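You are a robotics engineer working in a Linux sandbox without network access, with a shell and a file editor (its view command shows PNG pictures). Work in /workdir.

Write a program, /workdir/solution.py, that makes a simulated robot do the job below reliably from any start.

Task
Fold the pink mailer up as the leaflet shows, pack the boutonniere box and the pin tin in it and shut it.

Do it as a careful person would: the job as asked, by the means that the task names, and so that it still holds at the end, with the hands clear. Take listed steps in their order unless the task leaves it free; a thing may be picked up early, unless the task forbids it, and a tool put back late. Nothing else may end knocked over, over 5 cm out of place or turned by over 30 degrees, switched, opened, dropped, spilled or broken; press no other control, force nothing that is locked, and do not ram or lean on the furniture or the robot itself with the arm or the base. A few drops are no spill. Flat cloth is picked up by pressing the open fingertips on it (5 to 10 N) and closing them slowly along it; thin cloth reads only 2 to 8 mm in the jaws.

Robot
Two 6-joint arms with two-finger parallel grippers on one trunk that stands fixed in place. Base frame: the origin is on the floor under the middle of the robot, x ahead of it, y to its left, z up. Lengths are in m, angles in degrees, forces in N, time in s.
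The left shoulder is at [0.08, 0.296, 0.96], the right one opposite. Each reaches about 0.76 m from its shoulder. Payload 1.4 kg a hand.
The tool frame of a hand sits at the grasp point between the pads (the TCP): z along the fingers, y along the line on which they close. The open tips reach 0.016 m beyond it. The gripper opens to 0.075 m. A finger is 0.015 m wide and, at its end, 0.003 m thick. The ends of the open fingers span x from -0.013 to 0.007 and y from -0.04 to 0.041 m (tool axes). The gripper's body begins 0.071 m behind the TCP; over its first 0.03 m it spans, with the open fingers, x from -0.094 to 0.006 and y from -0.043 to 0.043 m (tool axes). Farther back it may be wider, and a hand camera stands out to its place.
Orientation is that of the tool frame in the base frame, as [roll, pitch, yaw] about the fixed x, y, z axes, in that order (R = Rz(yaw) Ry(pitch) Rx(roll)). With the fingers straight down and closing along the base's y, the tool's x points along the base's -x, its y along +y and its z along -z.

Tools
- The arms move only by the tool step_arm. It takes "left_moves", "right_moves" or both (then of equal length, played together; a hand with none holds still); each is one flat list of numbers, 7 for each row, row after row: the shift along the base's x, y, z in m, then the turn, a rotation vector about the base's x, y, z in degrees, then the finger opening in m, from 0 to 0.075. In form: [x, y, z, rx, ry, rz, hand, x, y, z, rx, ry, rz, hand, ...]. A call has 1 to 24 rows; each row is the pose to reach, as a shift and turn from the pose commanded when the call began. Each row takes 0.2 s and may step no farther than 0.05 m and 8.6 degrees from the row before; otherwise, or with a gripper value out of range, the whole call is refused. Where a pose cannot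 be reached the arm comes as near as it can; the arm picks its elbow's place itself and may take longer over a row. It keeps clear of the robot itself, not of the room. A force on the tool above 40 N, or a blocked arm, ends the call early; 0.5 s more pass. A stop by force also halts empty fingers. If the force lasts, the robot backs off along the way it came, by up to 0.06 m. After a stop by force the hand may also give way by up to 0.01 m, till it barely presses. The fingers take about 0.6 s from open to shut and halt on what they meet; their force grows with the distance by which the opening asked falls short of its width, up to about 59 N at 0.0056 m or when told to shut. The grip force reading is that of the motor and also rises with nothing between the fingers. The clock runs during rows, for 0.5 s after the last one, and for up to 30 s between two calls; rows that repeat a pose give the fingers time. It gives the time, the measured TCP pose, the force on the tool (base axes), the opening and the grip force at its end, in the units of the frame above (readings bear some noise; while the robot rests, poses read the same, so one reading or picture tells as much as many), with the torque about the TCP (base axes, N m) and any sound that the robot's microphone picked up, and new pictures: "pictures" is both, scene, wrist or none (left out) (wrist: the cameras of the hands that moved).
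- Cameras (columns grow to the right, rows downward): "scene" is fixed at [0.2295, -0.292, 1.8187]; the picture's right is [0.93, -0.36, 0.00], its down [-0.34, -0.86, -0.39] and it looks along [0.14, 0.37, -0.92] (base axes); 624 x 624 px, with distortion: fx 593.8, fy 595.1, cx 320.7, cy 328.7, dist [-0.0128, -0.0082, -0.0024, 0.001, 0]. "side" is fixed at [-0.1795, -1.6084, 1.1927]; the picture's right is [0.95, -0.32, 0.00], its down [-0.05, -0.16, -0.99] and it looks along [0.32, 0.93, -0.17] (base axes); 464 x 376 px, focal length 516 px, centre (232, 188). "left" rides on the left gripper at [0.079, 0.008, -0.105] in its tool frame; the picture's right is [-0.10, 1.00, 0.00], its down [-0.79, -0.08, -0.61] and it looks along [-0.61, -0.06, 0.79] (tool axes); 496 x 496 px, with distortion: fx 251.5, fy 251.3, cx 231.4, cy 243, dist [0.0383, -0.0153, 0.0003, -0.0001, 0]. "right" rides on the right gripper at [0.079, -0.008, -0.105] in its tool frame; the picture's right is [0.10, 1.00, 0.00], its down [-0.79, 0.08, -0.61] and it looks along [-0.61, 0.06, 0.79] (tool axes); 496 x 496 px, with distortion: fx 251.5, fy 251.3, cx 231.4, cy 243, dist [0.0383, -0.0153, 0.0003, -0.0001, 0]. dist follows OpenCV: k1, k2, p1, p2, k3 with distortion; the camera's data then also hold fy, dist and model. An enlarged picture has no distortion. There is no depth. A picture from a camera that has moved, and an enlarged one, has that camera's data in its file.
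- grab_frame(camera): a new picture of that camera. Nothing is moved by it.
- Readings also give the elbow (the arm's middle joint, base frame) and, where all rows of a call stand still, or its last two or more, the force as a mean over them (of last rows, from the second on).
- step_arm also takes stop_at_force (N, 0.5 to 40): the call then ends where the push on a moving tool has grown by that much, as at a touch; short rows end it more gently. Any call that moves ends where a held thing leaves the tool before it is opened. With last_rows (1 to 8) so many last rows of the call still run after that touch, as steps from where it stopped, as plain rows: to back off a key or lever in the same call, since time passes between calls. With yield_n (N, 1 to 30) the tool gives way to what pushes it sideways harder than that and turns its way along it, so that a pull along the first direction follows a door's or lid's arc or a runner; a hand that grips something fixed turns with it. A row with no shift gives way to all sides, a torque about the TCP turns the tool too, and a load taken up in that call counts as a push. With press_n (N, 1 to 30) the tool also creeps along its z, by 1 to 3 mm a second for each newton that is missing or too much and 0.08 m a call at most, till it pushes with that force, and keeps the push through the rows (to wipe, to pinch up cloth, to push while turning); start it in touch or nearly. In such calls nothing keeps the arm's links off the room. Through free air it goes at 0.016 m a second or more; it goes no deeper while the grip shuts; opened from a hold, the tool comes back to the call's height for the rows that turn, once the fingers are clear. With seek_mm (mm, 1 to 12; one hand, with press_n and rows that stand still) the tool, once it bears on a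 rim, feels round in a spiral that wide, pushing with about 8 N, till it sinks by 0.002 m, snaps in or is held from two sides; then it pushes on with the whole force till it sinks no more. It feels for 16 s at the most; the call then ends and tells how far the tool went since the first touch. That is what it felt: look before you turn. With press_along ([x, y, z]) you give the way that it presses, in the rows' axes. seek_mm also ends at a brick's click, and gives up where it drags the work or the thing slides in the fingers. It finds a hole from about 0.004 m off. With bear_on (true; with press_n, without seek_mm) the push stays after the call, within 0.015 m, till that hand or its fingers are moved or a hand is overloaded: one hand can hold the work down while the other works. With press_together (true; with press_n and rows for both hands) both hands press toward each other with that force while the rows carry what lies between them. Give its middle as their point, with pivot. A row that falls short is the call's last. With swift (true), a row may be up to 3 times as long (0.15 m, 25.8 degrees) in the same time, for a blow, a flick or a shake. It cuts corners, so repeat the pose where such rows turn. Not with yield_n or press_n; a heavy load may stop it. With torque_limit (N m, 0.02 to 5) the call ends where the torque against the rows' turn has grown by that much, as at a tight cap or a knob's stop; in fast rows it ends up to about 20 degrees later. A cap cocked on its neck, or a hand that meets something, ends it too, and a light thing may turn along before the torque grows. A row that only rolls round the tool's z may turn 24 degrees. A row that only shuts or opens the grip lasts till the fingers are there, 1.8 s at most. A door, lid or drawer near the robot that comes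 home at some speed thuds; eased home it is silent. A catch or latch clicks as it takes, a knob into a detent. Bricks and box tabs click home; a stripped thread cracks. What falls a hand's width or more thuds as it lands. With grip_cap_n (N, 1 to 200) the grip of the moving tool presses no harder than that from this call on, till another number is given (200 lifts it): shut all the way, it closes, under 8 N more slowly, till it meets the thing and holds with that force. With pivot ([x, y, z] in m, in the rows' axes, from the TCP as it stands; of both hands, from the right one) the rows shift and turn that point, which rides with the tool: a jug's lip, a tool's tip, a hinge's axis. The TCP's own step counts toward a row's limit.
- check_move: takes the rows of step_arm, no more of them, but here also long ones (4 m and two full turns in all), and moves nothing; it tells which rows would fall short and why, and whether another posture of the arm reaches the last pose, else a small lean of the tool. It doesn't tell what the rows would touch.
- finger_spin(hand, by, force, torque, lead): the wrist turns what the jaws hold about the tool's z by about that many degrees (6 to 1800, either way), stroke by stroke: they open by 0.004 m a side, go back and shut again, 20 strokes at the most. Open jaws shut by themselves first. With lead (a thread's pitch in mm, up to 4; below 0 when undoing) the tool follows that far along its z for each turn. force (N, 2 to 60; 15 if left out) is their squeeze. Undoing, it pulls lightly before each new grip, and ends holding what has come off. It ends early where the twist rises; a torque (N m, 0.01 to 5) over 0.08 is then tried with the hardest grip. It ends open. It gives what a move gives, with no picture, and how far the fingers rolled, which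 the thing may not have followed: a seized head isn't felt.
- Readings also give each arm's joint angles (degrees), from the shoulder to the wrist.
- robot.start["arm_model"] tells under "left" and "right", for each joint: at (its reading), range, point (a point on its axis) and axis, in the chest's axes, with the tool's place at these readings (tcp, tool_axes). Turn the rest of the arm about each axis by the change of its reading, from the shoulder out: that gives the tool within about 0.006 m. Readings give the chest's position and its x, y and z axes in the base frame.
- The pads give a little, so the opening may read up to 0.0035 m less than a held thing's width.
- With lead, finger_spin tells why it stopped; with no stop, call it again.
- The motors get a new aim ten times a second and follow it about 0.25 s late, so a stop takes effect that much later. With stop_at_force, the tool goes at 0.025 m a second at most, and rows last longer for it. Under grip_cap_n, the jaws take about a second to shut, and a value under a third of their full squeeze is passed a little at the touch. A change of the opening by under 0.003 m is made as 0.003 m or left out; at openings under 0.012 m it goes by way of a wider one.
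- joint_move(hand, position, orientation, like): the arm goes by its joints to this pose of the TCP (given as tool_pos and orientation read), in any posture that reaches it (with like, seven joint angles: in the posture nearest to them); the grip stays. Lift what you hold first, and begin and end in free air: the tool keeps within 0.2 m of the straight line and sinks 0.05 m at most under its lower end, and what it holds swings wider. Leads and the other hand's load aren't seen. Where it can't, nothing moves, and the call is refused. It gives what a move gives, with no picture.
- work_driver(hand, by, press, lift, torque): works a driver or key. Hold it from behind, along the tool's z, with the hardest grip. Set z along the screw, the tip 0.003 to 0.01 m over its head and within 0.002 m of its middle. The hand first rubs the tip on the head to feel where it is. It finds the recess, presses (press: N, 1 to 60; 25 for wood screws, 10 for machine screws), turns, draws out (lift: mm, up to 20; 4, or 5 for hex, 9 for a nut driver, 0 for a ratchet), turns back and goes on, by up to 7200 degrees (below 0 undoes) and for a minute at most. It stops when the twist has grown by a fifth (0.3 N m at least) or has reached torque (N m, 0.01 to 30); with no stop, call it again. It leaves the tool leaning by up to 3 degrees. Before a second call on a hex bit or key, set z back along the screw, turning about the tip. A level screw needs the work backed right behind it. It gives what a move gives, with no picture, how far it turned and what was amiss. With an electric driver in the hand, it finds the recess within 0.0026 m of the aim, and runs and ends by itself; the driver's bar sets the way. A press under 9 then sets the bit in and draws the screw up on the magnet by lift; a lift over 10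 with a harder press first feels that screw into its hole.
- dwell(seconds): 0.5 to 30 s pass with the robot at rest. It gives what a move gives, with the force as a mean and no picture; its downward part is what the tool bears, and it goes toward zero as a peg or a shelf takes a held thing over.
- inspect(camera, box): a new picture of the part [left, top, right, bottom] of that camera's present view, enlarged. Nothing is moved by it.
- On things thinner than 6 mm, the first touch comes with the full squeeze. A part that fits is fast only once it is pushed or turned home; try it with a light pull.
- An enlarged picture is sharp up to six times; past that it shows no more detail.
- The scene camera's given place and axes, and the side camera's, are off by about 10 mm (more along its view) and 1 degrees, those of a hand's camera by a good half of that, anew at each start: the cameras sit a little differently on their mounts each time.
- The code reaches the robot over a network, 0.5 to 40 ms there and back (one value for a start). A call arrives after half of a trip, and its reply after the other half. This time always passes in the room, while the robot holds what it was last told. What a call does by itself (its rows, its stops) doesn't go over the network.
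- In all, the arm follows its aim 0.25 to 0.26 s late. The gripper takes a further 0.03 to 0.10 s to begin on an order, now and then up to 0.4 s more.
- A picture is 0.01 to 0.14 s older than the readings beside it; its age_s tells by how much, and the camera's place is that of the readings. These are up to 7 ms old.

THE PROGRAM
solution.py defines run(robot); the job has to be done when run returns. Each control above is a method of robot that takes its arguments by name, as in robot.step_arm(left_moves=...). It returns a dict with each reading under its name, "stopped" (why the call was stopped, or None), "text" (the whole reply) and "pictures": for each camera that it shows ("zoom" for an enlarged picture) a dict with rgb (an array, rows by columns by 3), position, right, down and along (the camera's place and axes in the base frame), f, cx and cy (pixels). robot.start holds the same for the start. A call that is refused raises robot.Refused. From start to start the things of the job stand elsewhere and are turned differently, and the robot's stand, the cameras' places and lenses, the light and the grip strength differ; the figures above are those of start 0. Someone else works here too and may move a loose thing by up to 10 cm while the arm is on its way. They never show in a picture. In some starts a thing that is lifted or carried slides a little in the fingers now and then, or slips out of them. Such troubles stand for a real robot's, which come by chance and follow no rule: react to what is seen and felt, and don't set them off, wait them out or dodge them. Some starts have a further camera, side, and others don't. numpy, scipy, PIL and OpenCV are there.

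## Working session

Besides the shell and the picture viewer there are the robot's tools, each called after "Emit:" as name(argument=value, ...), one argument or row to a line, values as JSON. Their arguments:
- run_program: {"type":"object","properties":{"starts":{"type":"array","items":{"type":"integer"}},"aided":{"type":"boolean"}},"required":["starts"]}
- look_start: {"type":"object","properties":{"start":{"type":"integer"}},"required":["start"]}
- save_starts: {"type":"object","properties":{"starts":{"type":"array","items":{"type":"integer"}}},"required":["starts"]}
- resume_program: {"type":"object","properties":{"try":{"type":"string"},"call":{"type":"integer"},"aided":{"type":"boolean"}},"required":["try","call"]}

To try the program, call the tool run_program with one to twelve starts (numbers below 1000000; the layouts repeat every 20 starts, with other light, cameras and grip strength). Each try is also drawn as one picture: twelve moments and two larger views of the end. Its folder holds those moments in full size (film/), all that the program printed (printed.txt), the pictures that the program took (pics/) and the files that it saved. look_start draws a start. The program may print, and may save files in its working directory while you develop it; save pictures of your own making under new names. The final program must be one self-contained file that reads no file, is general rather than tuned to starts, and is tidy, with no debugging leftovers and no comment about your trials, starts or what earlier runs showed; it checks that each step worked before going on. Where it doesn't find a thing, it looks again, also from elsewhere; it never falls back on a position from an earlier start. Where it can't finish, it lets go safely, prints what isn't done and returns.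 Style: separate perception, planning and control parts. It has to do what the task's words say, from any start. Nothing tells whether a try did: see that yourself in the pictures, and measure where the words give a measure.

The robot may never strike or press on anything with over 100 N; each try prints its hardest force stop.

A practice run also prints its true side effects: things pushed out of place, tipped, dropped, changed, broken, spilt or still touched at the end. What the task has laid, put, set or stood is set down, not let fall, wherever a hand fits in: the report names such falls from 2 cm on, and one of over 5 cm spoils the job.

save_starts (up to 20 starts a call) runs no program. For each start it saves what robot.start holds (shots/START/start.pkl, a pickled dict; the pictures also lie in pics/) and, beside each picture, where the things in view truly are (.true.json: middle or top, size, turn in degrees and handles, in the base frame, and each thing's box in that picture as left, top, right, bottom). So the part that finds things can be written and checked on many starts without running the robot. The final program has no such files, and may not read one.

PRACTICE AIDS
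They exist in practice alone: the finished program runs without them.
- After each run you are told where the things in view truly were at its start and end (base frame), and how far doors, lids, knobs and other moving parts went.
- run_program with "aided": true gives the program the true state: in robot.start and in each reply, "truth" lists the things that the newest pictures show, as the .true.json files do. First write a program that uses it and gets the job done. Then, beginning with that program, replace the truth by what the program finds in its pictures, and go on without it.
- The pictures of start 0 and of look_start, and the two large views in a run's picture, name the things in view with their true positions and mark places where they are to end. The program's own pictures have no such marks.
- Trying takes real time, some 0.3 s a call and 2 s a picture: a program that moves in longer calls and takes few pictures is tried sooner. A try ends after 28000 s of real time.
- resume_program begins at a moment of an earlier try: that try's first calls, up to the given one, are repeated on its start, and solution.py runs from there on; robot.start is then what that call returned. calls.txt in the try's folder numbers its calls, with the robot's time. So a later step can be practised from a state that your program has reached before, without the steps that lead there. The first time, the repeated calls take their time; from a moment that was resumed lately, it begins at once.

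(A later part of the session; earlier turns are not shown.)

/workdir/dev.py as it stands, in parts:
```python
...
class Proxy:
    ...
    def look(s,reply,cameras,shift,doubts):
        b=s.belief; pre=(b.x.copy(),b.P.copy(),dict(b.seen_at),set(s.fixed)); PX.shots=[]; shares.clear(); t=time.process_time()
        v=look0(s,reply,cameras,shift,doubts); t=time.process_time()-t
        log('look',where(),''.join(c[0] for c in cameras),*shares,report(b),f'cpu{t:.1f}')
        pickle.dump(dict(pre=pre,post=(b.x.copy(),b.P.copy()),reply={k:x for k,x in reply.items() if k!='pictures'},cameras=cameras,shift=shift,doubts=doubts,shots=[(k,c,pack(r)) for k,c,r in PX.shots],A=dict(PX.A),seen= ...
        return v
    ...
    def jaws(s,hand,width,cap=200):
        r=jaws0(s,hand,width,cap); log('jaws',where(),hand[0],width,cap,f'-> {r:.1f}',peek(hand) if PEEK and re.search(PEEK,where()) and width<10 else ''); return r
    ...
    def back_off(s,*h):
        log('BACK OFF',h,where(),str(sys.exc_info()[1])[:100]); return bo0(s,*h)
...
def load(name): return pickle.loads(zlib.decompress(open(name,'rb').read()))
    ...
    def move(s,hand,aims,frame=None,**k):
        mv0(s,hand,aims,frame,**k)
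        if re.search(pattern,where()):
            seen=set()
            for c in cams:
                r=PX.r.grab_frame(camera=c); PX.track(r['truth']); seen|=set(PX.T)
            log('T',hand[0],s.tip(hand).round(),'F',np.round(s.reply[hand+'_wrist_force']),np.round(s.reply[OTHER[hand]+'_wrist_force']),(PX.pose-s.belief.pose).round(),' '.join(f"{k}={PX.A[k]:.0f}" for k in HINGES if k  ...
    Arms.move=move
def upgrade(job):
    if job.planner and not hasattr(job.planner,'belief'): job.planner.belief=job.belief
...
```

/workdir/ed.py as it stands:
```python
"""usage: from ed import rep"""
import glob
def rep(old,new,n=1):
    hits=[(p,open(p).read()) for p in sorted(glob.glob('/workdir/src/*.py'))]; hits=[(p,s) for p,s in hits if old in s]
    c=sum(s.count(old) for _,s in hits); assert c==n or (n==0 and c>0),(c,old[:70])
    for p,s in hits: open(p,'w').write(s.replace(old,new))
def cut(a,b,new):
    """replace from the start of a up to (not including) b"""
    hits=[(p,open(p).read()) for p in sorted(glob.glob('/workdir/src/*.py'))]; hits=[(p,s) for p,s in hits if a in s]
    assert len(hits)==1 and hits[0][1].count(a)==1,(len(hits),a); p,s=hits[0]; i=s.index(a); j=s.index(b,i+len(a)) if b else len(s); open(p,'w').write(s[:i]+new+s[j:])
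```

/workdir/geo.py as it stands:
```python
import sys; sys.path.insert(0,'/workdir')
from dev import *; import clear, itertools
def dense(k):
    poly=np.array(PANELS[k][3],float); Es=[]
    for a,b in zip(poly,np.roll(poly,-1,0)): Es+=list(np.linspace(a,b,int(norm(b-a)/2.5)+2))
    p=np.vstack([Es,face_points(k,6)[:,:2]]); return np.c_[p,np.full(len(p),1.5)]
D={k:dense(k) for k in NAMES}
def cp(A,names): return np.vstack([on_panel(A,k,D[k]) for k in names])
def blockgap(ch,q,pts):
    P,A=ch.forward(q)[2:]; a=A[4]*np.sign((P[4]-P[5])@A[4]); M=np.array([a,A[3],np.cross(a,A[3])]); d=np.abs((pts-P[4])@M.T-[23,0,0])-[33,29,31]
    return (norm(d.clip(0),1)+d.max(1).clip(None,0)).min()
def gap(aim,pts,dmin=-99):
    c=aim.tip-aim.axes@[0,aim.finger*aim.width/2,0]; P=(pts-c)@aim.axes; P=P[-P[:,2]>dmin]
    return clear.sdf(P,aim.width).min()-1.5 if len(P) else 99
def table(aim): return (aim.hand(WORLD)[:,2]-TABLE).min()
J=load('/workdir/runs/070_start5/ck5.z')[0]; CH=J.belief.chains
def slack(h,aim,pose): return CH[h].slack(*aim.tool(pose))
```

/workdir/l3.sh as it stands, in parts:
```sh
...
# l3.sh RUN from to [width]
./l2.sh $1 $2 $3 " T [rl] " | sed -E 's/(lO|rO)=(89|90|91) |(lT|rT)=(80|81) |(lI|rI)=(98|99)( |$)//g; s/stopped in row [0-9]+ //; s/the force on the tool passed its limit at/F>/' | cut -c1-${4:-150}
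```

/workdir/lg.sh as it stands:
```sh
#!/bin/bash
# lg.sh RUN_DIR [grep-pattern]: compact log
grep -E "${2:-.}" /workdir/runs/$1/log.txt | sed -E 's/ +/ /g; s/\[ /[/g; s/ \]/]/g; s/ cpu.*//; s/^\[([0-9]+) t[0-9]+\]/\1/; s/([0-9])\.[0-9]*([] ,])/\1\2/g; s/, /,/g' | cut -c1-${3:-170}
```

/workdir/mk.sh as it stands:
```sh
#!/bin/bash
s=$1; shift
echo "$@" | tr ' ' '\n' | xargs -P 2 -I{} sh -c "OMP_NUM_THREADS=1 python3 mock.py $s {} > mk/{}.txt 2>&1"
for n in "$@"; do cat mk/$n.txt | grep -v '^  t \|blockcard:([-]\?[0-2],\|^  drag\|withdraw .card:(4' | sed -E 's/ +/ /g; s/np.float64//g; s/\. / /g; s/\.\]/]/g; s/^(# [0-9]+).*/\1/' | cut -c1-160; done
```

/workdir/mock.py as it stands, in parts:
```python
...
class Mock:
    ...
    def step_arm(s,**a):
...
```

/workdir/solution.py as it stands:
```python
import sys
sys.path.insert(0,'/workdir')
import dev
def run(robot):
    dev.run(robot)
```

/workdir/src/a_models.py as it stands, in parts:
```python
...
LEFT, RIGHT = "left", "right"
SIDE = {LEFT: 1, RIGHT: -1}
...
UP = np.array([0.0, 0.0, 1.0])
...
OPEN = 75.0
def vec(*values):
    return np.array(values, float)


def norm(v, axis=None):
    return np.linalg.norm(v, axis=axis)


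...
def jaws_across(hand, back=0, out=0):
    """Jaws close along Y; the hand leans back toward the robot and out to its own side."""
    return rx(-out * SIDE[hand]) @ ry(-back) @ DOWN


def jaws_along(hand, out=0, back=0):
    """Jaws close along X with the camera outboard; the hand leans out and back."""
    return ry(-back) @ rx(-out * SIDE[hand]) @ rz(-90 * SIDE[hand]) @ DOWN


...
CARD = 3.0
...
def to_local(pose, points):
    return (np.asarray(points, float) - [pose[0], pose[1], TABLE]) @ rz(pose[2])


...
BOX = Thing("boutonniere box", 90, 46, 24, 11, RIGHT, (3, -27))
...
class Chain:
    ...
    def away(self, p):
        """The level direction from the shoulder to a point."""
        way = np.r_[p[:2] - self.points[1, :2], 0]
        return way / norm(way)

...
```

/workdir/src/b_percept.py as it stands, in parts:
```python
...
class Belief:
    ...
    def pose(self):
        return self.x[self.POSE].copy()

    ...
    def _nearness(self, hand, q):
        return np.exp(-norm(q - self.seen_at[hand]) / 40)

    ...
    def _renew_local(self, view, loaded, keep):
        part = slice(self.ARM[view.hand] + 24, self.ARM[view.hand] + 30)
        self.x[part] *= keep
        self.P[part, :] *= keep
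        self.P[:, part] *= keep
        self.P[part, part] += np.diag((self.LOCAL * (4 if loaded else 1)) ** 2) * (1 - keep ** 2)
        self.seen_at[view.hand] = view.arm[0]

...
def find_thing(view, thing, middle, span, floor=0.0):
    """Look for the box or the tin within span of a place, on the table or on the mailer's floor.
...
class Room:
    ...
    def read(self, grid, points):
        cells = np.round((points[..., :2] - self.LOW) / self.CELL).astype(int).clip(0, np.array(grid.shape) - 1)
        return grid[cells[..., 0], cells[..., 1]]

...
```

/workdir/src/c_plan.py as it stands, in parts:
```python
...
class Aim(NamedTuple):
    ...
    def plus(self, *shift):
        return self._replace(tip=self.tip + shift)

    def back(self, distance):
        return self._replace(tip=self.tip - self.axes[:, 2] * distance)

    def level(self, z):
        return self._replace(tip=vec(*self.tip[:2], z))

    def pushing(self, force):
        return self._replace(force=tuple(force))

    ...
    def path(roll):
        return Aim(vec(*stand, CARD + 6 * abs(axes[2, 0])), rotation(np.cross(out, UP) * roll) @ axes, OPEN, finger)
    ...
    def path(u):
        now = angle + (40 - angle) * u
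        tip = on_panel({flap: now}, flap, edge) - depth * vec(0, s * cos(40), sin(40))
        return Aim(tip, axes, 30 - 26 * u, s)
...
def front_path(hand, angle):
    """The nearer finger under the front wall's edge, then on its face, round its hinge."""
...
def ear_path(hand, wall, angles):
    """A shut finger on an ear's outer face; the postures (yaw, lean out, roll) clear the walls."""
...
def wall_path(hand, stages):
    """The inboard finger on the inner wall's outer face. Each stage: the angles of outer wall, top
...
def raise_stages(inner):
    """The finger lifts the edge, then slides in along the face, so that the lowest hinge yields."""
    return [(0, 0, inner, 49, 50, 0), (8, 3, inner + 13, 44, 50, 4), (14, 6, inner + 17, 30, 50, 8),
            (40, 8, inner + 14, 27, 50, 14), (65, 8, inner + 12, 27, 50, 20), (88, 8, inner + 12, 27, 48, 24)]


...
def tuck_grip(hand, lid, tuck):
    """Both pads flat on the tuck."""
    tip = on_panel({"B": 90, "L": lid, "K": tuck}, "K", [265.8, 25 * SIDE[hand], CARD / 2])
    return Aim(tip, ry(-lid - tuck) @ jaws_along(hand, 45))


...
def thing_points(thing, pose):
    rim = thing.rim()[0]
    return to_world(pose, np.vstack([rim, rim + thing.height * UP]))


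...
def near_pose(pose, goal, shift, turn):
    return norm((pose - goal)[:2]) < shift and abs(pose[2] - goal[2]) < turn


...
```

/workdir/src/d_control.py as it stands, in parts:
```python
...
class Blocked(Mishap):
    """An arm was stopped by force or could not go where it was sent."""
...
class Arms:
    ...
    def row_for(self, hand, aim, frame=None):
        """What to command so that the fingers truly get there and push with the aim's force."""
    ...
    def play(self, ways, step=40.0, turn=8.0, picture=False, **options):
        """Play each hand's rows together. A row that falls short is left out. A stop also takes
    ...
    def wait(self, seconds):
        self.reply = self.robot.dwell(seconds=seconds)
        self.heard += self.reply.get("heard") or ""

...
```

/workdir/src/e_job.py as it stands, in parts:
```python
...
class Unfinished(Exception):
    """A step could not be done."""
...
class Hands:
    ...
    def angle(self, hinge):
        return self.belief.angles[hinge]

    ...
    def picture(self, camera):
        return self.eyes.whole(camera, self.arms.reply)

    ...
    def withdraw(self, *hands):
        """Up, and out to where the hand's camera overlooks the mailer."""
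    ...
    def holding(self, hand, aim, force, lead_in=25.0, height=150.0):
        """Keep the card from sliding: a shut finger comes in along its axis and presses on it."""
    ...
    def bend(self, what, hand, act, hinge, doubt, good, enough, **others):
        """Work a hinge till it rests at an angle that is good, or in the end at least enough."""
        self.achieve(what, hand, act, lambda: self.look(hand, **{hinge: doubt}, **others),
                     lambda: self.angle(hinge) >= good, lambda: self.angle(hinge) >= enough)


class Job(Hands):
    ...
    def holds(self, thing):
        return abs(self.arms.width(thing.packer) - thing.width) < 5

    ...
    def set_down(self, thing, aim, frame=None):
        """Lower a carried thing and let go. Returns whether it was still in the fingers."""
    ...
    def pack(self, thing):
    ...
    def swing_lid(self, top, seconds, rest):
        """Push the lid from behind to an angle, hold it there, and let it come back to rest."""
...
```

View /workdir/v/a.png

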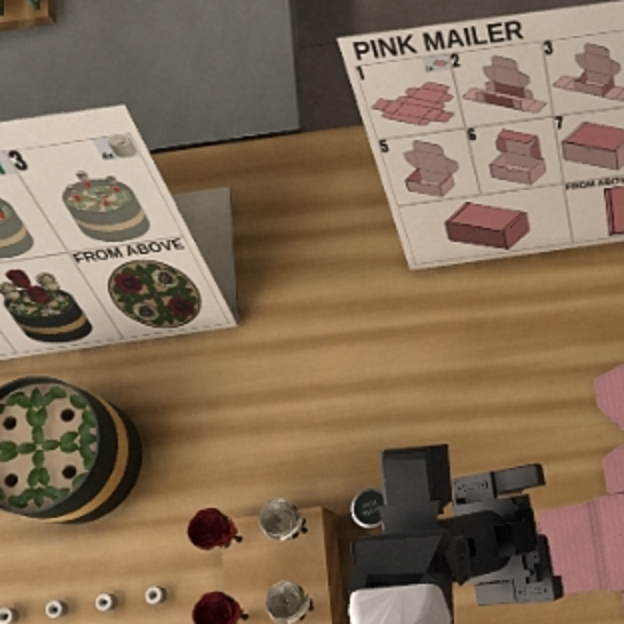

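```bash
cd /workdir; cat > e2.py <<'E'
from ed import rep,cut
rep('''    def locate(self, thing):''','''    def seek(self, camera, thing, middle, span):
        """A thing's place in a new picture, or None. What looks like it among the flowers is not it."""
        place, room = find_thing(self.picture(camera), thing, middle, span), self.planner and self.planner.room
        return None if place is None or room and room.read(room.distance, place) < -8 else place

    def locate(self, thing):''')
rep('''find_thing(self.picture("scene"), thing, *table)''','''self.seek("scene", thing, *table)''',2)
rep('''find_thing(self.picture(hand), thing, (x + 40''','''self.seek(hand, thing, (x + 40''')
rep('''            scene = self.picture("scene")
            for thing, place in self.places.items():
                seen = find_thing(scene, thing, place[:2], (120, 120))
''','''            for thing, place in self.places.items():
                seen = self.seek("scene", thing, place[:2], (120, 120))
''')
rep('''        view, place = self.picture(hand), self.places[thing]
        seen = find_thing(view, thing, place[:2], (50, 50))
''','''        place = self.places[thing]
        seen = self.seek(hand, thing, place[:2], (50, 50))
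''')
E
python3 e2.py; cat > t_g.py <<'E'
from geo import *
import glob
for f in sorted(glob.glob('/workdir/runs/07[67]*/ck1.z')):
    J=load(f)[0]; R=J.planner.room
    print(f[14:25],[int(R.read(R.distance,p)) for p in J.places.values()],int(R.read(R.distance,vec(357,519,0))) if '32' in f else '',end='; ')
E
python3 t_g.py; echo; for d in runs/077_*; do r=${d#runs/}; echo == $r; ./lg.sh $r "BACK|NOTE.*(force|block)|REFUSED|\] \[[0-9, ]+\] \[[0-9, ]+\] \[[0-9, ]+\] \[|draw_in|!" 200 | sed -E 's/ [lr]?[A-Z]+=-?[0-9]+(\([-0-9?]+\))?( |$)/ /g;s/ [lr]?[A-Z]+=-?[0-9]+(\([-0-9?]+\))?( |$)/ /g; s/(\[[0-9,]+\] )+(\[[0-9,]+\])/RETHINK/' | cut -c1-130 | grep -E "BACK|NOTE|REF|RETHINK|draw_in" | head -12; done
```

```text
076_start20 [128, 68] ; 076_start21 [103, 95] ; 076_start23 [215, 109] ; 076_start24 [286, 53] ; 076_start25 [159, 52] ; 076_start26 [168, 55] ; 076_start29 [225, 72] ; 076_start30 [412, 98] ; 076_start31 [208, 182] ; 076_start33 [295, 57] ; 076_start35 [139, 180] ; 076_start39 [190, 116] ; 077_start20 [128, 68] ; 077_start21 [103, 95] ; 077_start22 [213, 111] ; 077_start26 [168, 51] ; 077_start27 [271, 148] ; 077_start28 [206, 111] ; 077_start32 [255, 44] -32; 077_start33 [296, 109] ; 077_start34 [173, 155] ; 077_start36 [191, 99] ; 077_start37 [144, 127] ; 077_start39 [186, 116] ; 
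== 077_start20
== 077_start21
17 find park>pick>draw_in bou right [643 -195 79] true [647 -196 -101 12]
28 touch park>pick>draw_in r [641 -203 27] tip [46 -328 26] F [-2,-0,5]
31 look park>pick>draw_in s [100] [410 28 37] d[-2 1 0]
32 find pick>draw_in>locate bou None [581 -203 78] true [584 -207 -101 12]
== 077_start22
1068 look shut>check_swing sl RETHINK [394 -11 0] d[-0 3 -0] K=89 lT=80 rBE=90 r
1082 look shut>check_swing sl RETHINK [395 -11 1] d[0 2 0] K=88 lT=80 rBE=90 rW=
== 077_start26
430 look front_wall sl RETHINK [435 -5 -5] d[-4 5 0] lBE=-32 rI=30(25)
445 NOTE stopped in row 2 (right hand): the force on the tool passed its limit at 40 N (the readings are from ol passed its limit 
446 BACK OFF ('left',) front_wall stopped in row 2 (right hand): the force on the tool passed its limit at 40 N (the readings are 
== 077_start27
226 NOTE stopped in row 3 (right hand): the force on the tool passed its limit at 40 N (the readings are from ol passed its limit 
227 BACK OFF ('right',) loosen_walls>prise stopped in row 3 (right hand): the force on the tool passed its limit at 40 N (the read
== 077_start28
423 look front_wall sl RETHINK [431 -7 -3] d[-3 6 0] lI=21 
== 077_start32
== 077_start33
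379 look front_wall sl RETHINK [437 -6 -4] d[-0 8 1] lBE=-3(-28!) rBE=-16(-28!) 
1035 look shut>check_swing sl RETHINK [400 -9 1] d[-2 8 1] K=90 lT=80 rBE=90 r
1044 look shut slr RETHINK [400 -9 1] d[-2 8 1] K=90 lT=80 rBE=90 
== 077_start34
== 077_start36
58 BACK OFF ('left','right') short
== 077_start37
== 077_start39
21 find park>pick>draw_in bou right [632 -190 -60] true [622 -193 -61 12]
33 touch park>pick>draw_in r [628 -184 27] tip [361 -128 26] F [-0,-1,7]
36 look park>pick>draw_in s [99] [392 118 -32] d[5 -0 0]
37 find pick>draw_in>locate bou None [564 -205 -60] true [556 -209 -61 12]
```

```bash
cd /workdir; ./l2.sh 077_start26 385 480 "" | cut -c1-190; echo; ./l2.sh 077_start27 205 245 "" | cut -c1-170; echo;  ./l2.sh 077_start36 36 75 "" | cut -c1-170; cat l2.sh
```

```text
386 look front_wall>holding>approach r [88] [422 -8 0] d[-4 6 0] F=26 B=92(93) L=4(1) lI=23 lW=29 rI=29(26)
399 touch front_wall>holding r [24 -60 7] tip [27 -57 6] F [-2,-3,7]
403 look front_wall>act>approach l [72] [423 -8 1] d[-5 3 0] F=27 B=92 L=4(1) lI=23 lW=29 rI=29(26)
423 follow front_wall>act l aim [-17 42 27] tip [-12 37 33] lead [-1 5 -6] F [-3,0,9]
430 look front_wall sl [14,25] [76,69,58] [85,88,75] [74,68,58] [86,89,76] [435 -5 -5] d[-4 5 0] F=72 B=91 L=3(1) lI=23 lW=29 rI=30(25)
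433 look front_wall>act>approach l [84] [434 -5 -5] d[-4 5 0] F=72 B=91 L=3(1) lI=23 lW=29 rI=30(25)
445 NOTE stopped in row 2 (right hand): the force on the tool passed its limit at 40 N 
446 BACK OFF ('left',) front_wall stopped in row 2 (right hand): the force on the tool passed its limit at 40 N 
452 look front_wall sl [90,84] [440 -6 -7] d[-4 5 0] F=68 B=89 L=3(1) lI=23 lW=29 rI=29(25)
455 look front_wall>act>approach l [69] [439 -6 -7] d[-4 5 0] F=68 B=89 L=3(1) lI=23 lW=29 rI=29(25)
469 follow front_wall>act l aim [-17 42 27] tip [-20 43 29] lead [10 -0 0] F [-8,5,14]
475 look front_wall sl [93,88] [441 -6 -7] d[-4 5 0] F=83 B=89 L=3(1) lI=24 lW=30 rI=29(25)
479 ===== 6 fold in the first two ears

205 jaws bring_out>drag>scoop l 0 25 -> 2 
207 look loosen_walls>bring_out>drag s [98] [369 27 -0] d[4 2 0] B=56 lT=-0(8!) lI=40(30!) lW=31
213 look loosen_walls>bring_out>drag slr [97,89,95] [370 22 -0] d[3 2 0] B=56 lI=21(18) lW=31
216 look prise>act>approach r [88] [370 22 0] d[4 2 0] B=55 lI=21(18) lW=31
224 touch loosen_walls>prise>act r [0 -153 6] tip [0 -154 6] F [-3,0,7]
226 NOTE stopped in row 3 (right hand): the force on the tool passed its limit at 40 N 
227 BACK OFF ('right',) loosen_walls>prise stopped in row 3 (right hand): the force on the tool passed its limit at 40 N 
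232 look loosen_walls>prise sr [97,95] [370 24 -0] d[3 2 0] B=55 lI=20(18) lW=31
235 look prise>act>approach r [85] [370 24 0] d[3 2 0] B=54 lI=20(18) lW=31
244 touch loosen_walls>prise>act r [0 -153 6] tip [-0 -154 7] F [-3,-0,7]

37 find position>park>pick pin left [465 321 0] true [476 327 -133 9]
44 jaws position>park>pick l 32 15 -> 46 
52 NOTE (row 4: joint 6 at its end (1 is at the shoulder); 0 m and 6 degrees) park>set_down>withdraw
58 BACK OFF ('left','right') short
59 NOTE (row 1: joint 6 at its end (1 is at the shoulder); 0 m and 6 degrees) back_off
71 look find_again slr [99,99,100] [322 27 8] d[-14 -2 -0]
74 look prise>act>approach r [72] [322 27 8] d[-14 -2 -0]
#!/bin/bash
# l2.sh RUN from to [extra grep -v]
./lg.sh $1 . 230 | awk -v a=$2 -v b=$3 '$1>=a && $1<=b' | grep -vE "200 ->${4:+|$4}" | sed -E 's/(lFE|lBE|rFE|rBE)=-?[0-9]+(\([-0-9?]+\))?( |$)//g; s/; the commanded pose.*//; s/\(the readings are from[^)]*\)?//g' | cut -c1-170
```

```bash
cd /workdir; grep -l "has moved" runs/*/log.txt; grep -H "has moved" runs/07*/log.txt | cut -c1-160 | head; grep -HE "NOTE.*(pack|park|drag|recentre)" runs/0[67]*/log.txt | grep -v "joint\|reach\|too near" | sed -E 's/runs.//; s/.log.txt//; s/stopped in row [0-9]+//g' | awk '{print substr($0,1,90), $NF}' | head -20;  grep -HE "jaws [a-z_>]*set_down" runs/07*/log.txt | wc -l; grep -HE "find pack " runs/07*/log.txt | cut -c1-160 | head
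```

```text
runs/061_start17/log.txt
runs/070_start4/log.txt
runs/070_start5/log.txt
runs/070_start6/log.txt
runs/070_start4/log.txt:[380 t559] BACK OFF ('left',) front_wall the mailer has moved
runs/070_start5/log.txt:[372 t551] BACK OFF ('left',) front_wall the mailer has moved
runs/070_start5/log.txt:[413 t625] BACK OFF ('left', 'right')  the mailer has moved
runs/070_start6/log.txt:[368 t550] BACK OFF ('left',) front_wall the mailer has moved
runs/070_start6/log.txt:[409 t624] BACK OFF ('left', 'right')  the mailer has moved
061_start17:[47 t70] NOTE  (left hand): the held thing left the tool; the commanded pose i position>park
063_start17:[45 t70] NOTE  (left hand): the held thing left the tool; the commanded pose i position>park
063_start17:[101 t152] NOTE  (left hand): the held thing left the tool; the commanded pose position>drag
068_start3:[790 t1112] NOTE  (left hand): the force on the tool passed its limit at 46 N ( pack>pick
068_start3:[798 t1123] NOTE  (left hand): the force on the tool passed its limit at 47 N ( pack>pick
068_start3:[806 t1134] NOTE  (left hand): the force on the tool passed its limit at 56 N ( pack>pick
068_start3:[814 t1144] NOTE  (left hand): the force on the tool passed its limit at 46 N ( pack>pick
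070_start12:[56 t87] NOTE  (row 13: the arm is stretched;  0.004 m and 0.0 degrees) positi position>park
070_start12:[59 t89] NOTE  (row 1: the arm is stretched;  0.007 m and 0.0 degrees) positio position>park>set_down
073_start22:[78 t123] NOTE  (right hand): the held thing left the tool; the commanded pose position>drag>scoop
073_start25:[817 t1177] NOTE  (row 12: the arm is stretched;  0.01 m and 2.0 degrees) pack pack>pick>draw_in
073_start25:[818 t1178] NOTE  (right hand): the arm was blocked; the commanded pose is now pack>pick>draw_in
073_start25:[829 t1196] NOTE  (row 12: the arm is stretched;  0.01 m and 2.0 degrees) pack pack>pick>draw_in
073_start25:[830 t1197] NOTE  (right hand): the arm was blocked; the commanded pose is now pack>pick>draw_in
073_start25:[841 t1212] NOTE  (row 12: the arm is stretched;  0.009 m and 2.0 degrees) pac pack>pick>draw_in
073_start25:[857 t1232] NOTE  (row 11: the arm is stretched;  0.007 m and 1.0 degrees) pac pack>pick>draw_in
073_start25:[873 t1250] NOTE  (row 11: the arm is stretched;  0.007 m and 1.0 degrees) pac pack>pick>draw_in
076_start21:[896 t1274] NOTE  (right hand): the force on the tool passed its limit at 40 N pack>pick
076_start21:[931 t1335] NOTE  (right hand): the force on the tool passed its limit at 45 N pack>recentre>front_gripped
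076_start21:[949 t1368] NOTE  (right hand): the force on the tool passed its limit at 43 N pack>recentre>front_gripped
124
runs/076_start23/log.txt:[878 t1253] find pack pin None None true [439. 151.   8.   9.]
```

```bash
cd /workdir; cat > e2.py <<'E'
from ed import rep,cut
rep('''not near_pose(self.belief.pose, start, 20, 8):''','''not near_pose(self.belief.pose, start, 11, 4.5):''')
rep('''        self.reply = self.robot.step_arm(**moves, **options)
''','''        try:
            self.reply = self.robot.step_arm(**moves, **options)
        except self.robot.Refused as why:
            raise Blocked(str(why)) from why
''')
rep('''def raised(pose, angles):''','''def berth(thing, stray):
    """The hand that sets a thing down in the mailer. stray is the pose there of a box that
    slipped in by itself; if that lies in the tin's place, the tin goes on top of it."""
    spot = vec(*thing.berth, CARD)
    if stray is not None and norm((thing_points(BOX, stray) - spot)[:, :2], 1).min() < thing.width / 2 + 8:
        spot = vec(*stray[:2], CARD + BOX.height)
    return Aim(spot + (thing.hold + 0.5) * UP, jaws_across(thing.packer, 35), jaws=thing.width - 16)


def raised(pose, angles):''')
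cut('''            berth = Aim(vec(*thing.berth''','''    # ---- Placing the flat blank''','''            held = self.carry_in(thing, aim)
            seen = find_thing(self.look()[0], thing, self.belief.pose[:2], (40, 60), CARD)
            if held:
                return
            if seen is not None:
                self.stray = vec(*to_local(self.belief.pose, seen)[:2], seen[2] - self.belief.pose[2])
                return
            self.locate(thing)
        raise Unfinished(f"the {thing.name} is not in the mailer")

    def carry_in(self, thing, grip):
        """Bring a thing low beside the mailer, lift it over the wall and set it down inside.
        Returns whether it stayed in the fingers."""
        hand, arms, end = thing.packer, self.arms, berth(thing, self.stray)
        beside = end._replace(tip=vec(-8, 225 * SIDE[hand], thing.hold + 25))
        outward = max(0, 225 - SIDE[hand] * to_local(self.belief.pose, grip.tip)[1]) * SIDE[hand]
        way = [arms.row_for(hand, grip.plus(0, y, 25), WORLD) for y in (0, outward)]
        arms.play({hand: [*way, arms.row_for(hand, beside)]}, 20, 6)
        self.look()
        if not self.holds(thing):
            arms.jaws(hand, OPEN)
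            self.withdraw(hand)
            return False
        height = thing.hold + 83.5
        arms.move(hand, [beside.level(height), end.plus(-6, 0, 0).level(height)], step=20)
        return self.set_down(thing, end)

''')
rep('''self.places, self.first = {}, LEFT''','''self.places, self.first, self.stray = {}, LEFT, None''')
rep('''        except (Unfinished, robot.Refused) as why:
            with suppress(robot.Refused):
                job.back_off(*SIDE)
''','''        except (Unfinished, robot.Refused, ValueError, cv2.error) as why:
            job.back_off(*SIDE)
''')
E
python3 e2.py; sed -i 's/^def upgrade(job):/def upgrade(job):\n    job.stray=getattr(job,"stray",None)/' dev.py; cat build.py; sed -n 1,92p src/a_models.py; python3 build.py /tmp/s.py; awk 'length>120{print FILENAME": "FNR": "length}' src/*.py; python3 -m pyflakes /tmp/s.py 2>&1 | head
```

```text
import re,sys
out=''
for n in ('a_models','b_percept','c_plan','d_control','e_job'):
    s=open(f'/workdir/src/{n}.py').read(); s=re.sub(r'^from [a-e]_\w+ import \*\n\n','\n\n',s); out+=s
open(sys.argv[1],'w').write(out); print(len(out.split('\n')),'lines')
"""Fold the pink mailer, pack the boutonniere box and the pin tin in it, and shut it.

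Parts: models (card, hand, arm), perception (one filter over cameras, arms and hinges),
planning (room, grasps, fingertip paths), control (arm motion) and the job's steps.
Lengths are in mm and angles in degrees; metres appear only where the robot is called.
"""
import re
from contextlib import contextmanager, suppress
from copy import copy
from typing import NamedTuple

import cv2
import numpy as np

# ======================================================================================
# Models
# ======================================================================================

TABLE = 730.0
LEFT, RIGHT = "left", "right"
SIDE = {LEFT: 1, RIGHT: -1}
OTHER = {LEFT: RIGHT, RIGHT: LEFT}
UP = np.array([0.0, 0.0, 1.0])
DOWN = np.diag([-1.0, 1.0, -1.0])
TIP = 16.0
OPEN = 75.0


def vec(*values):
    return np.array(values, float)


def norm(v, axis=None):
    return np.linalg.norm(v, axis=axis)


def rotation(v):
    return cv2.Rodrigues(np.radians(np.asarray(v, float)))[0]


def rotvec(R):
    return np.degrees(cv2.Rodrigues(R)[0].ravel())


def rx(a):
    return rotation([a, 0, 0])


def ry(a):
    return rotation([0, a, 0])


def rz(a):
    return rotation([0, 0, a])


def wrap(a, period=360.0):
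    return (a + period / 2) % period - period / 2


def blend(table, u):
    """The row of a table at the fractional index u."""
    return [np.interp(u, range(len(table)), column) for column in zip(*table)]


def jaws_across(hand, back=0, out=0):
    """Jaws close along Y; the hand leans back toward the robot and out to its own side."""
    return rx(-out * SIDE[hand]) @ ry(-back) @ DOWN


def jaws_along(hand, out=0, back=0):
    """Jaws close along X with the camera outboard; the hand leans out and back."""
    return ry(-back) @ rx(-out * SIDE[hand]) @ rz(-90 * SIDE[hand]) @ DOWN


# The card, in the mailer's frame: origin under the middle of the base, X toward the lid.
# F front wall, B back wall, L lid, K tuck; with l or r before them: FE and BE ears,
# O outer wall, T wall top, I inner wall, W wing. Each: parent, hinge point, way out, outline.
CARD = 3.0


def _panels():
    def whole(half):
        return half + [(x, -y) for x, y in half[::-1]]

    panels = {
        "base": (None, (0, 0), (1, 0), whole([(56.4, 88.3), (-56.4, 88.3)])),
        "F": ("base", (-56.4, 0), (-1, 0), whole([(-56.4, 85), (-121, 85)])),
        "B": ("base", (56.4, 0), (1, 0), whole([(56.4, 85), (121.9, 85)])),
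        "L": ("B", (121.9, 0), (1, 0), whole([(121.9, 77.3), (231.8, 77.3)])),
        "K": ("L", (231.8, 0), (1, 0),
              whole([(231.8, 72.4), (270, 72.4), (280, 69.7), (287.3, 62.4), (290, 52.4)])),
2592 lines
src/c_plan.py: 448: 121
src/e_job.py: 269: 123
src/e_job.py: 362: 124
src/e_job.py: 460: 122
src/e_job.py: 485: 122
src/e_job.py: 505: 122
src/e_job.py: 795: 123
src/e_job.py: 841: 121
python3.13: No module named pyflakes
```

```bash
cd /workdir; cat > e2.py <<'E'
from ed import rep,cut
rep('from contextlib import contextmanager, suppress','from contextlib import contextmanager')
rep('''            seen = find_thing(self.look()[0], thing, self.belief.pose[:2], (40, 60), CARD)
            if held:
                return
''','''            scene = self.look()[0]
            if held:
                return
            seen = find_thing(scene, thing, self.belief.pose[:2], (40, 60), CARD)
''')
E
python3 e2.py; for f in src/*.py; do awk 'length>120{print FILENAME": "FNR": "$0}' $f; done; python3 build.py /tmp/s.py; cat > unused.py <<'E'
import ast,sys,collections,re
src=open(sys.argv[1]).read(); T=ast.parse(src)
words=collections.Counter(re.findall(r'\w+',src))
for n in ast.walk(T):
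    if isinstance(n,(ast.FunctionDef,ast.ClassDef)) and words[n.name]<2: print('unused def',n.name)
    if isinstance(n,ast.FunctionDef):
        st={x.id for x in ast.walk(n) if isinstance(x,ast.Name) and isinstance(x.ctx,ast.Store)}|{a.arg for a in n.args.args}
        ld={x.id for x in ast.walk(n) if isinstance(x,ast.Name) and isinstance(x.ctx,ast.Load)}
        if st-ld-{'_','self'}: print(n.name,st-ld-{'_','self'})
for n in T.body:
    if isinstance(n,ast.Assign):
        for x in ast.walk(n.targets[0]):
            if isinstance(x,ast.Name) and words[x.id]<2: print('unused',x.id)
E
python3 unused.py /tmp/s.py; grep -n "loaded" src/*.py
```

```text
src/c_plan.py: 448:             folding = [wall_path(hand, raise_stages(16))(0).plus(0, 20 * s, 0), front_path(hand, 18)(18).plus(-18, 0, 0),
src/e_job.py: 269:         arms.move(hand, [pressed, pressed.plus(*way), aim.plus(*way * 0.9), aim.plus(*way * 0.9 + 35 * UP)], WORLD, step=8)
src/e_job.py: 363:             arms.move(hand, [path(rolls[-1]).plus(0, 0, 30), path(-2.5).plus(0, 0, 55), path(-2.5).plus(0, 0, 55)], step=15)
src/e_job.py: 461:                 self.bend("the lid does not stay up", hand, lambda: self.swing_lid(108, 5, 52), "B", (52, 10, 76), 40, 34,
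src/e_job.py: 486:                 self.bend("the back wall does not stay up", hand, lambda: self.swing_lid(151, 25, 86), "B", (88, 40, 104),
src/e_job.py: 506:             with self.holding(OTHER[hand], Aim(vec(24, -60 * s, CARD), jaws_along(OTHER[hand], 40, 16)), (0, 0, -26), 60):
src/e_job.py: 796:                 arms.move(hand, [tuck_grip(hand, lid - 12 * u, tuck + (92 - tuck) * u) for u in np.linspace(0, 1, 14)[1:]])
src/e_job.py: 842:             self.achieve("the tuck is not inside the front wall", hand, swing, check_swing, lambda: self.angle("L") > 70)
2593 lines
pack {'arms', 'hand'}
src/b_percept.py:339:    def _renew_local(self, view, loaded, keep):
src/b_percept.py:344:        self.P[part, part] += np.diag((self.LOCAL * (4 if loaded else 1)) ** 2) * (1 - keep ** 2)
src/b_percept.py:362:    def see(self, view, loaded=False, panels=None):
src/b_percept.py:366:            self._renew_local(view, loaded, 0.0 if loaded else 0.9 * self._nearness(view.hand, view.arm[0]))
src/b_percept.py:394:        if loaded:
```

```bash
cd /workdir; cat > e2.py <<'E'
from ed import rep,cut
rep('''    def _renew_local(self, view, loaded, keep):
''','''    def _renew_local(self, view):
        """The local remainder of an arm's error is forgotten as the arm moves away."""
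        keep = 0.9 * self._nearness(view.hand, view.arm[0])
''')
rep('''np.diag((self.LOCAL * (4 if loaded else 1)) ** 2)''','''np.diag(self.LOCAL ** 2)''')
rep('def see(self, view, loaded=False, panels=None)','def see(self, view, panels=None)')
rep('self._renew_local(view, loaded, 0.0 if loaded else 0.9 * self._nearness(view.hand, view.arm[0]))','self._renew_local(view)')
rep('''        if loaded:
            self._renew_local(view, False, 0.0)
''','')
rep('''.all(0).any():
            return False
''','''.all(0).any():
            return
''')
rep('''self.P - gain @ J @ self.P
        return True
''','''self.P - gain @ J @ self.P
''')
rep('''        """Find the mailer anywhere on the table by its silhouette, at the headings given.
        Returns its pose and how much of the silhouette is pink."""''','''        """Find the mailer's pose anywhere on the table by its silhouette, at the headings given."""''')
rep('''        return best[1], best[0]
''','''        return best[1]
''')
rep('moved.pose[2] + turns)[0], 10, 4)','moved.pose[2] + turns), 10, 4)')
rep('range(-180, 180, 5))[0], 12, 3)','range(-180, 180, 5)), 12, 3)')
rep('''            folding = [wall_path(hand, raise_stages(16))(0).plus(0, 20 * s, 0), front_path(hand, 18)(18).plus(-18, 0, 0),
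                       ear_path(hand, "F", {"F": 80})(-20), ear_path(hand, "B", {"B": 90})(-20).plus(4, 45 * s, 0)]
''','''            folding = [wall_path(hand, raise_stages(16))(0).plus(0, 20 * s, 0),
                       front_path(hand, 18)(18).plus(-18, 0, 0),
                       ear_path(hand, "F", {"F": 80})(-20),
                       ear_path(hand, "B", {"B": 90})(-20).plus(4, 45 * s, 0)]
''')
rep('''        pressed = aim.pushing((0, 0, -8))
        arms.move(hand, [pressed, pressed.plus(*way), aim.plus(*way * 0.9), aim.plus(*way * 0.9 + 35 * UP)], WORLD, step=8)
''','''        pressed, eased = aim.pushing((0, 0, -8)), aim.plus(*way * 0.9)
        arms.move(hand, [pressed, pressed.plus(*way), eased, eased.plus(0, 0, 35)], WORLD, step=8)
''')
rep('''[path(rolls[-1]).plus(0, 0, 30), path(-2.5).plus(0, 0, 55), path(-2.5).plus(0, 0, 55)]''','''[path(rolls[-1]).plus(0, 0, 30)] + [path(-2.5).plus(0, 0, 55)] * 2''')
rep('''            with self.holding(OTHER[hand], Aim(vec(-18, -18 * s, CARD), jaws_along(OTHER[hand], 14, 17)), (0, 0, -20)):
''','''            hold = Aim(vec(-18, -18 * s, CARD), jaws_along(OTHER[hand], 14, 17))
            with self.holding(OTHER[hand], hold, (0, 0, -20)):
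''')
rep('''lambda: self.swing_lid(108, 5, 52), "B", (52, 10, 76), 40, 34,
                          **{wing: (32, 0, 56)})''','''lambda: self.swing_lid(108, 5, 52),
                          "B", (52, 10, 76), 40, 34, **{wing: (32, 0, 56)})''')
rep('''            with self.holding(OTHER[hand], Aim(vec(0, -146 * s, CARD), jaws_across(OTHER[hand], 15, 36)), (0, 0, -24)):
                self.bend("the back wall does not stay up", hand, lambda: self.swing_lid(151, 25, 86), "B", (88, 40, 104),
                          85, 78, L=''','''            hold = Aim(vec(0, -146 * s, CARD), jaws_across(OTHER[hand], 15, 36))
            with self.holding(OTHER[hand], hold, (0, 0, -24)):
                self.bend("the back wall does not stay up", hand, lambda: self.swing_lid(151, 25, 86),
                          "B", (88, 40, 104), 85, 78, L=''')
rep('''            with self.holding(OTHER[hand], Aim(vec(24, -60 * s, CARD), jaws_along(OTHER[hand], 40, 16)), (0, 0, -26), 60):
''','''            hold = Aim(vec(24, -60 * s, CARD), jaws_along(OTHER[hand], 40, 16))
            with self.holding(OTHER[hand], hold, (0, 0, -26), 60):
''')
rep('''                arms.move(hand, [tuck_grip(hand, lid - 12 * u, tuck + (92 - tuck) * u) for u in np.linspace(0, 1, 14)[1:]])
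                arms.wait(10)
                arms.move(hand, [tuck_grip(hand, lid - 12 * u, 55 + 37 * u) for u in np.linspace(1, 0, 7)[1:]])
''','''                there, back = np.linspace(0, 1, 14)[1:], np.linspace(1, 0, 7)[1:]
                arms.move(hand, [tuck_grip(hand, lid - 12 * u, tuck + (92 - tuck) * u) for u in there])
                arms.wait(10)
                arms.move(hand, [tuck_grip(hand, lid - 12 * u, 55 + 37 * u) for u in back])
''')
rep('''swing, check_swing, lambda: self.angle("L") > 70)''','''swing, check_swing,
                         lambda: self.angle("L") > 70)''')
rep('''    def pack(self, thing):
        hand, arms = thing.packer, self.arms
''','''    def pack(self, thing):
        """A thing that has no good grasp where it lies is first set down at a handier place."""
''')
rep('''        """Take a thing from the table, with one of some leans back that leaves the least room
        asked for, and lift it a little. Returns the grasp and its lean back.
        Where the hand's camera cannot make it out, a second look from above has to do."""''','''        """Take a thing from the table with one of some leans back, in a grasp that leaves at least
        so much room, and lift it a little. Returns the grasp and its lean back. Where the hand's
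        camera cannot make the thing out, a second look from above has to do."""''')
rep('''    # ---- The lid
''','''    # ---- The lid
''')
E
python3 e2.py; python3 build.py /tmp/s.py;  python3 unused.py /tmp/s.py; awk 'length>120' /tmp/s.py; grep -n "search(\|\.see(" *.py | grep -v "^t_\|^p[0-9]\|^search\|^vis0\|^lib\|^ops\|^exp" | head; grep -n "#" /tmp/s.py | grep -v "# ---\|# ====" | head -30; cp -r src src_078; cp /tmp/s.py solution.py; ./mk.sh 3 12 | tail -12
```

```text
2598 lines
dev.py:28:            odd=[l for l in r['text'].split('\n') if re.search('stopped in|can: row|heard',l)]
dev.py:84:        r=jaws0(s,hand,width,cap); log('jaws',where(),hand[0],width,cap,f'-> {r:.1f}',peek(hand) if PEEK and re.search(PEEK,where()) and width<10 else ''); return r
dev.py:132:        if re.search(pattern,where()):
dv.py:32:    dev.PX=type('P',(),dict(A=d['A'],T=d['seen'],pose=d['pose'])); print(n,[round(b.clone().see(v),2) for v in V],dev.report(b),f'{t:.1f}s'); return d,job,b,V
mock.py:35:                floor=3 if re.search('drag|front_gripped|crease_tuck|latch',w) else 47 if re.search('pick|park|pack|set_down',w) else 68 if 'prise' in w else 0
mock.py:43:                if not re.search('pick|pack|park|set_down|draw',w) and s.stage<9:
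mock.py:45:                if n>1 and re.search('withdraw|approach|pick|pack|park',w.split('>')[-1]):
mock.py:74:          if not(len(v)==1 and (re.search('push_front|front_wall>act',k) and 'hands' in v or min(v.values())[0]>=5)): print('  ',i,k,' '.join(f'{a}:{b}' for a,b in v.items()))
16:# Models
76:# The card, in the mailer's frame: origin under the middle of the base, X toward the lid.
77:# F front wall, B back wall, L lid, K tuck; with l or r before them: FE and BE ears,
78:# O outer wall, T wall top, I inner wall, W wing. Each: parent, hinge point, way out, outline.
297:# Perception
792:            if view.hand:  # seen aslant, the dark lid may mirror the window
975:# Planning
979:RAISED = 12.0  # the least angle of a flap under which a finger fits
980:LID_PLACE = 370.0  # how far out the mailer lies while its lid is raised
981:LID_SHIFT = (-27, 0, 2)  # from the mailer's usual pose to that in which its lid is shut
1484:# Control
1706:# The job
# 12
 left [370 -10 0] [ 564 -247 0] [648 239 0] cpu14
 1 position>park>pick lroom:(-4, (-81, 254, 7), '')
 1 position>park lroom:(-4, (-81, 254, 29), '')
```

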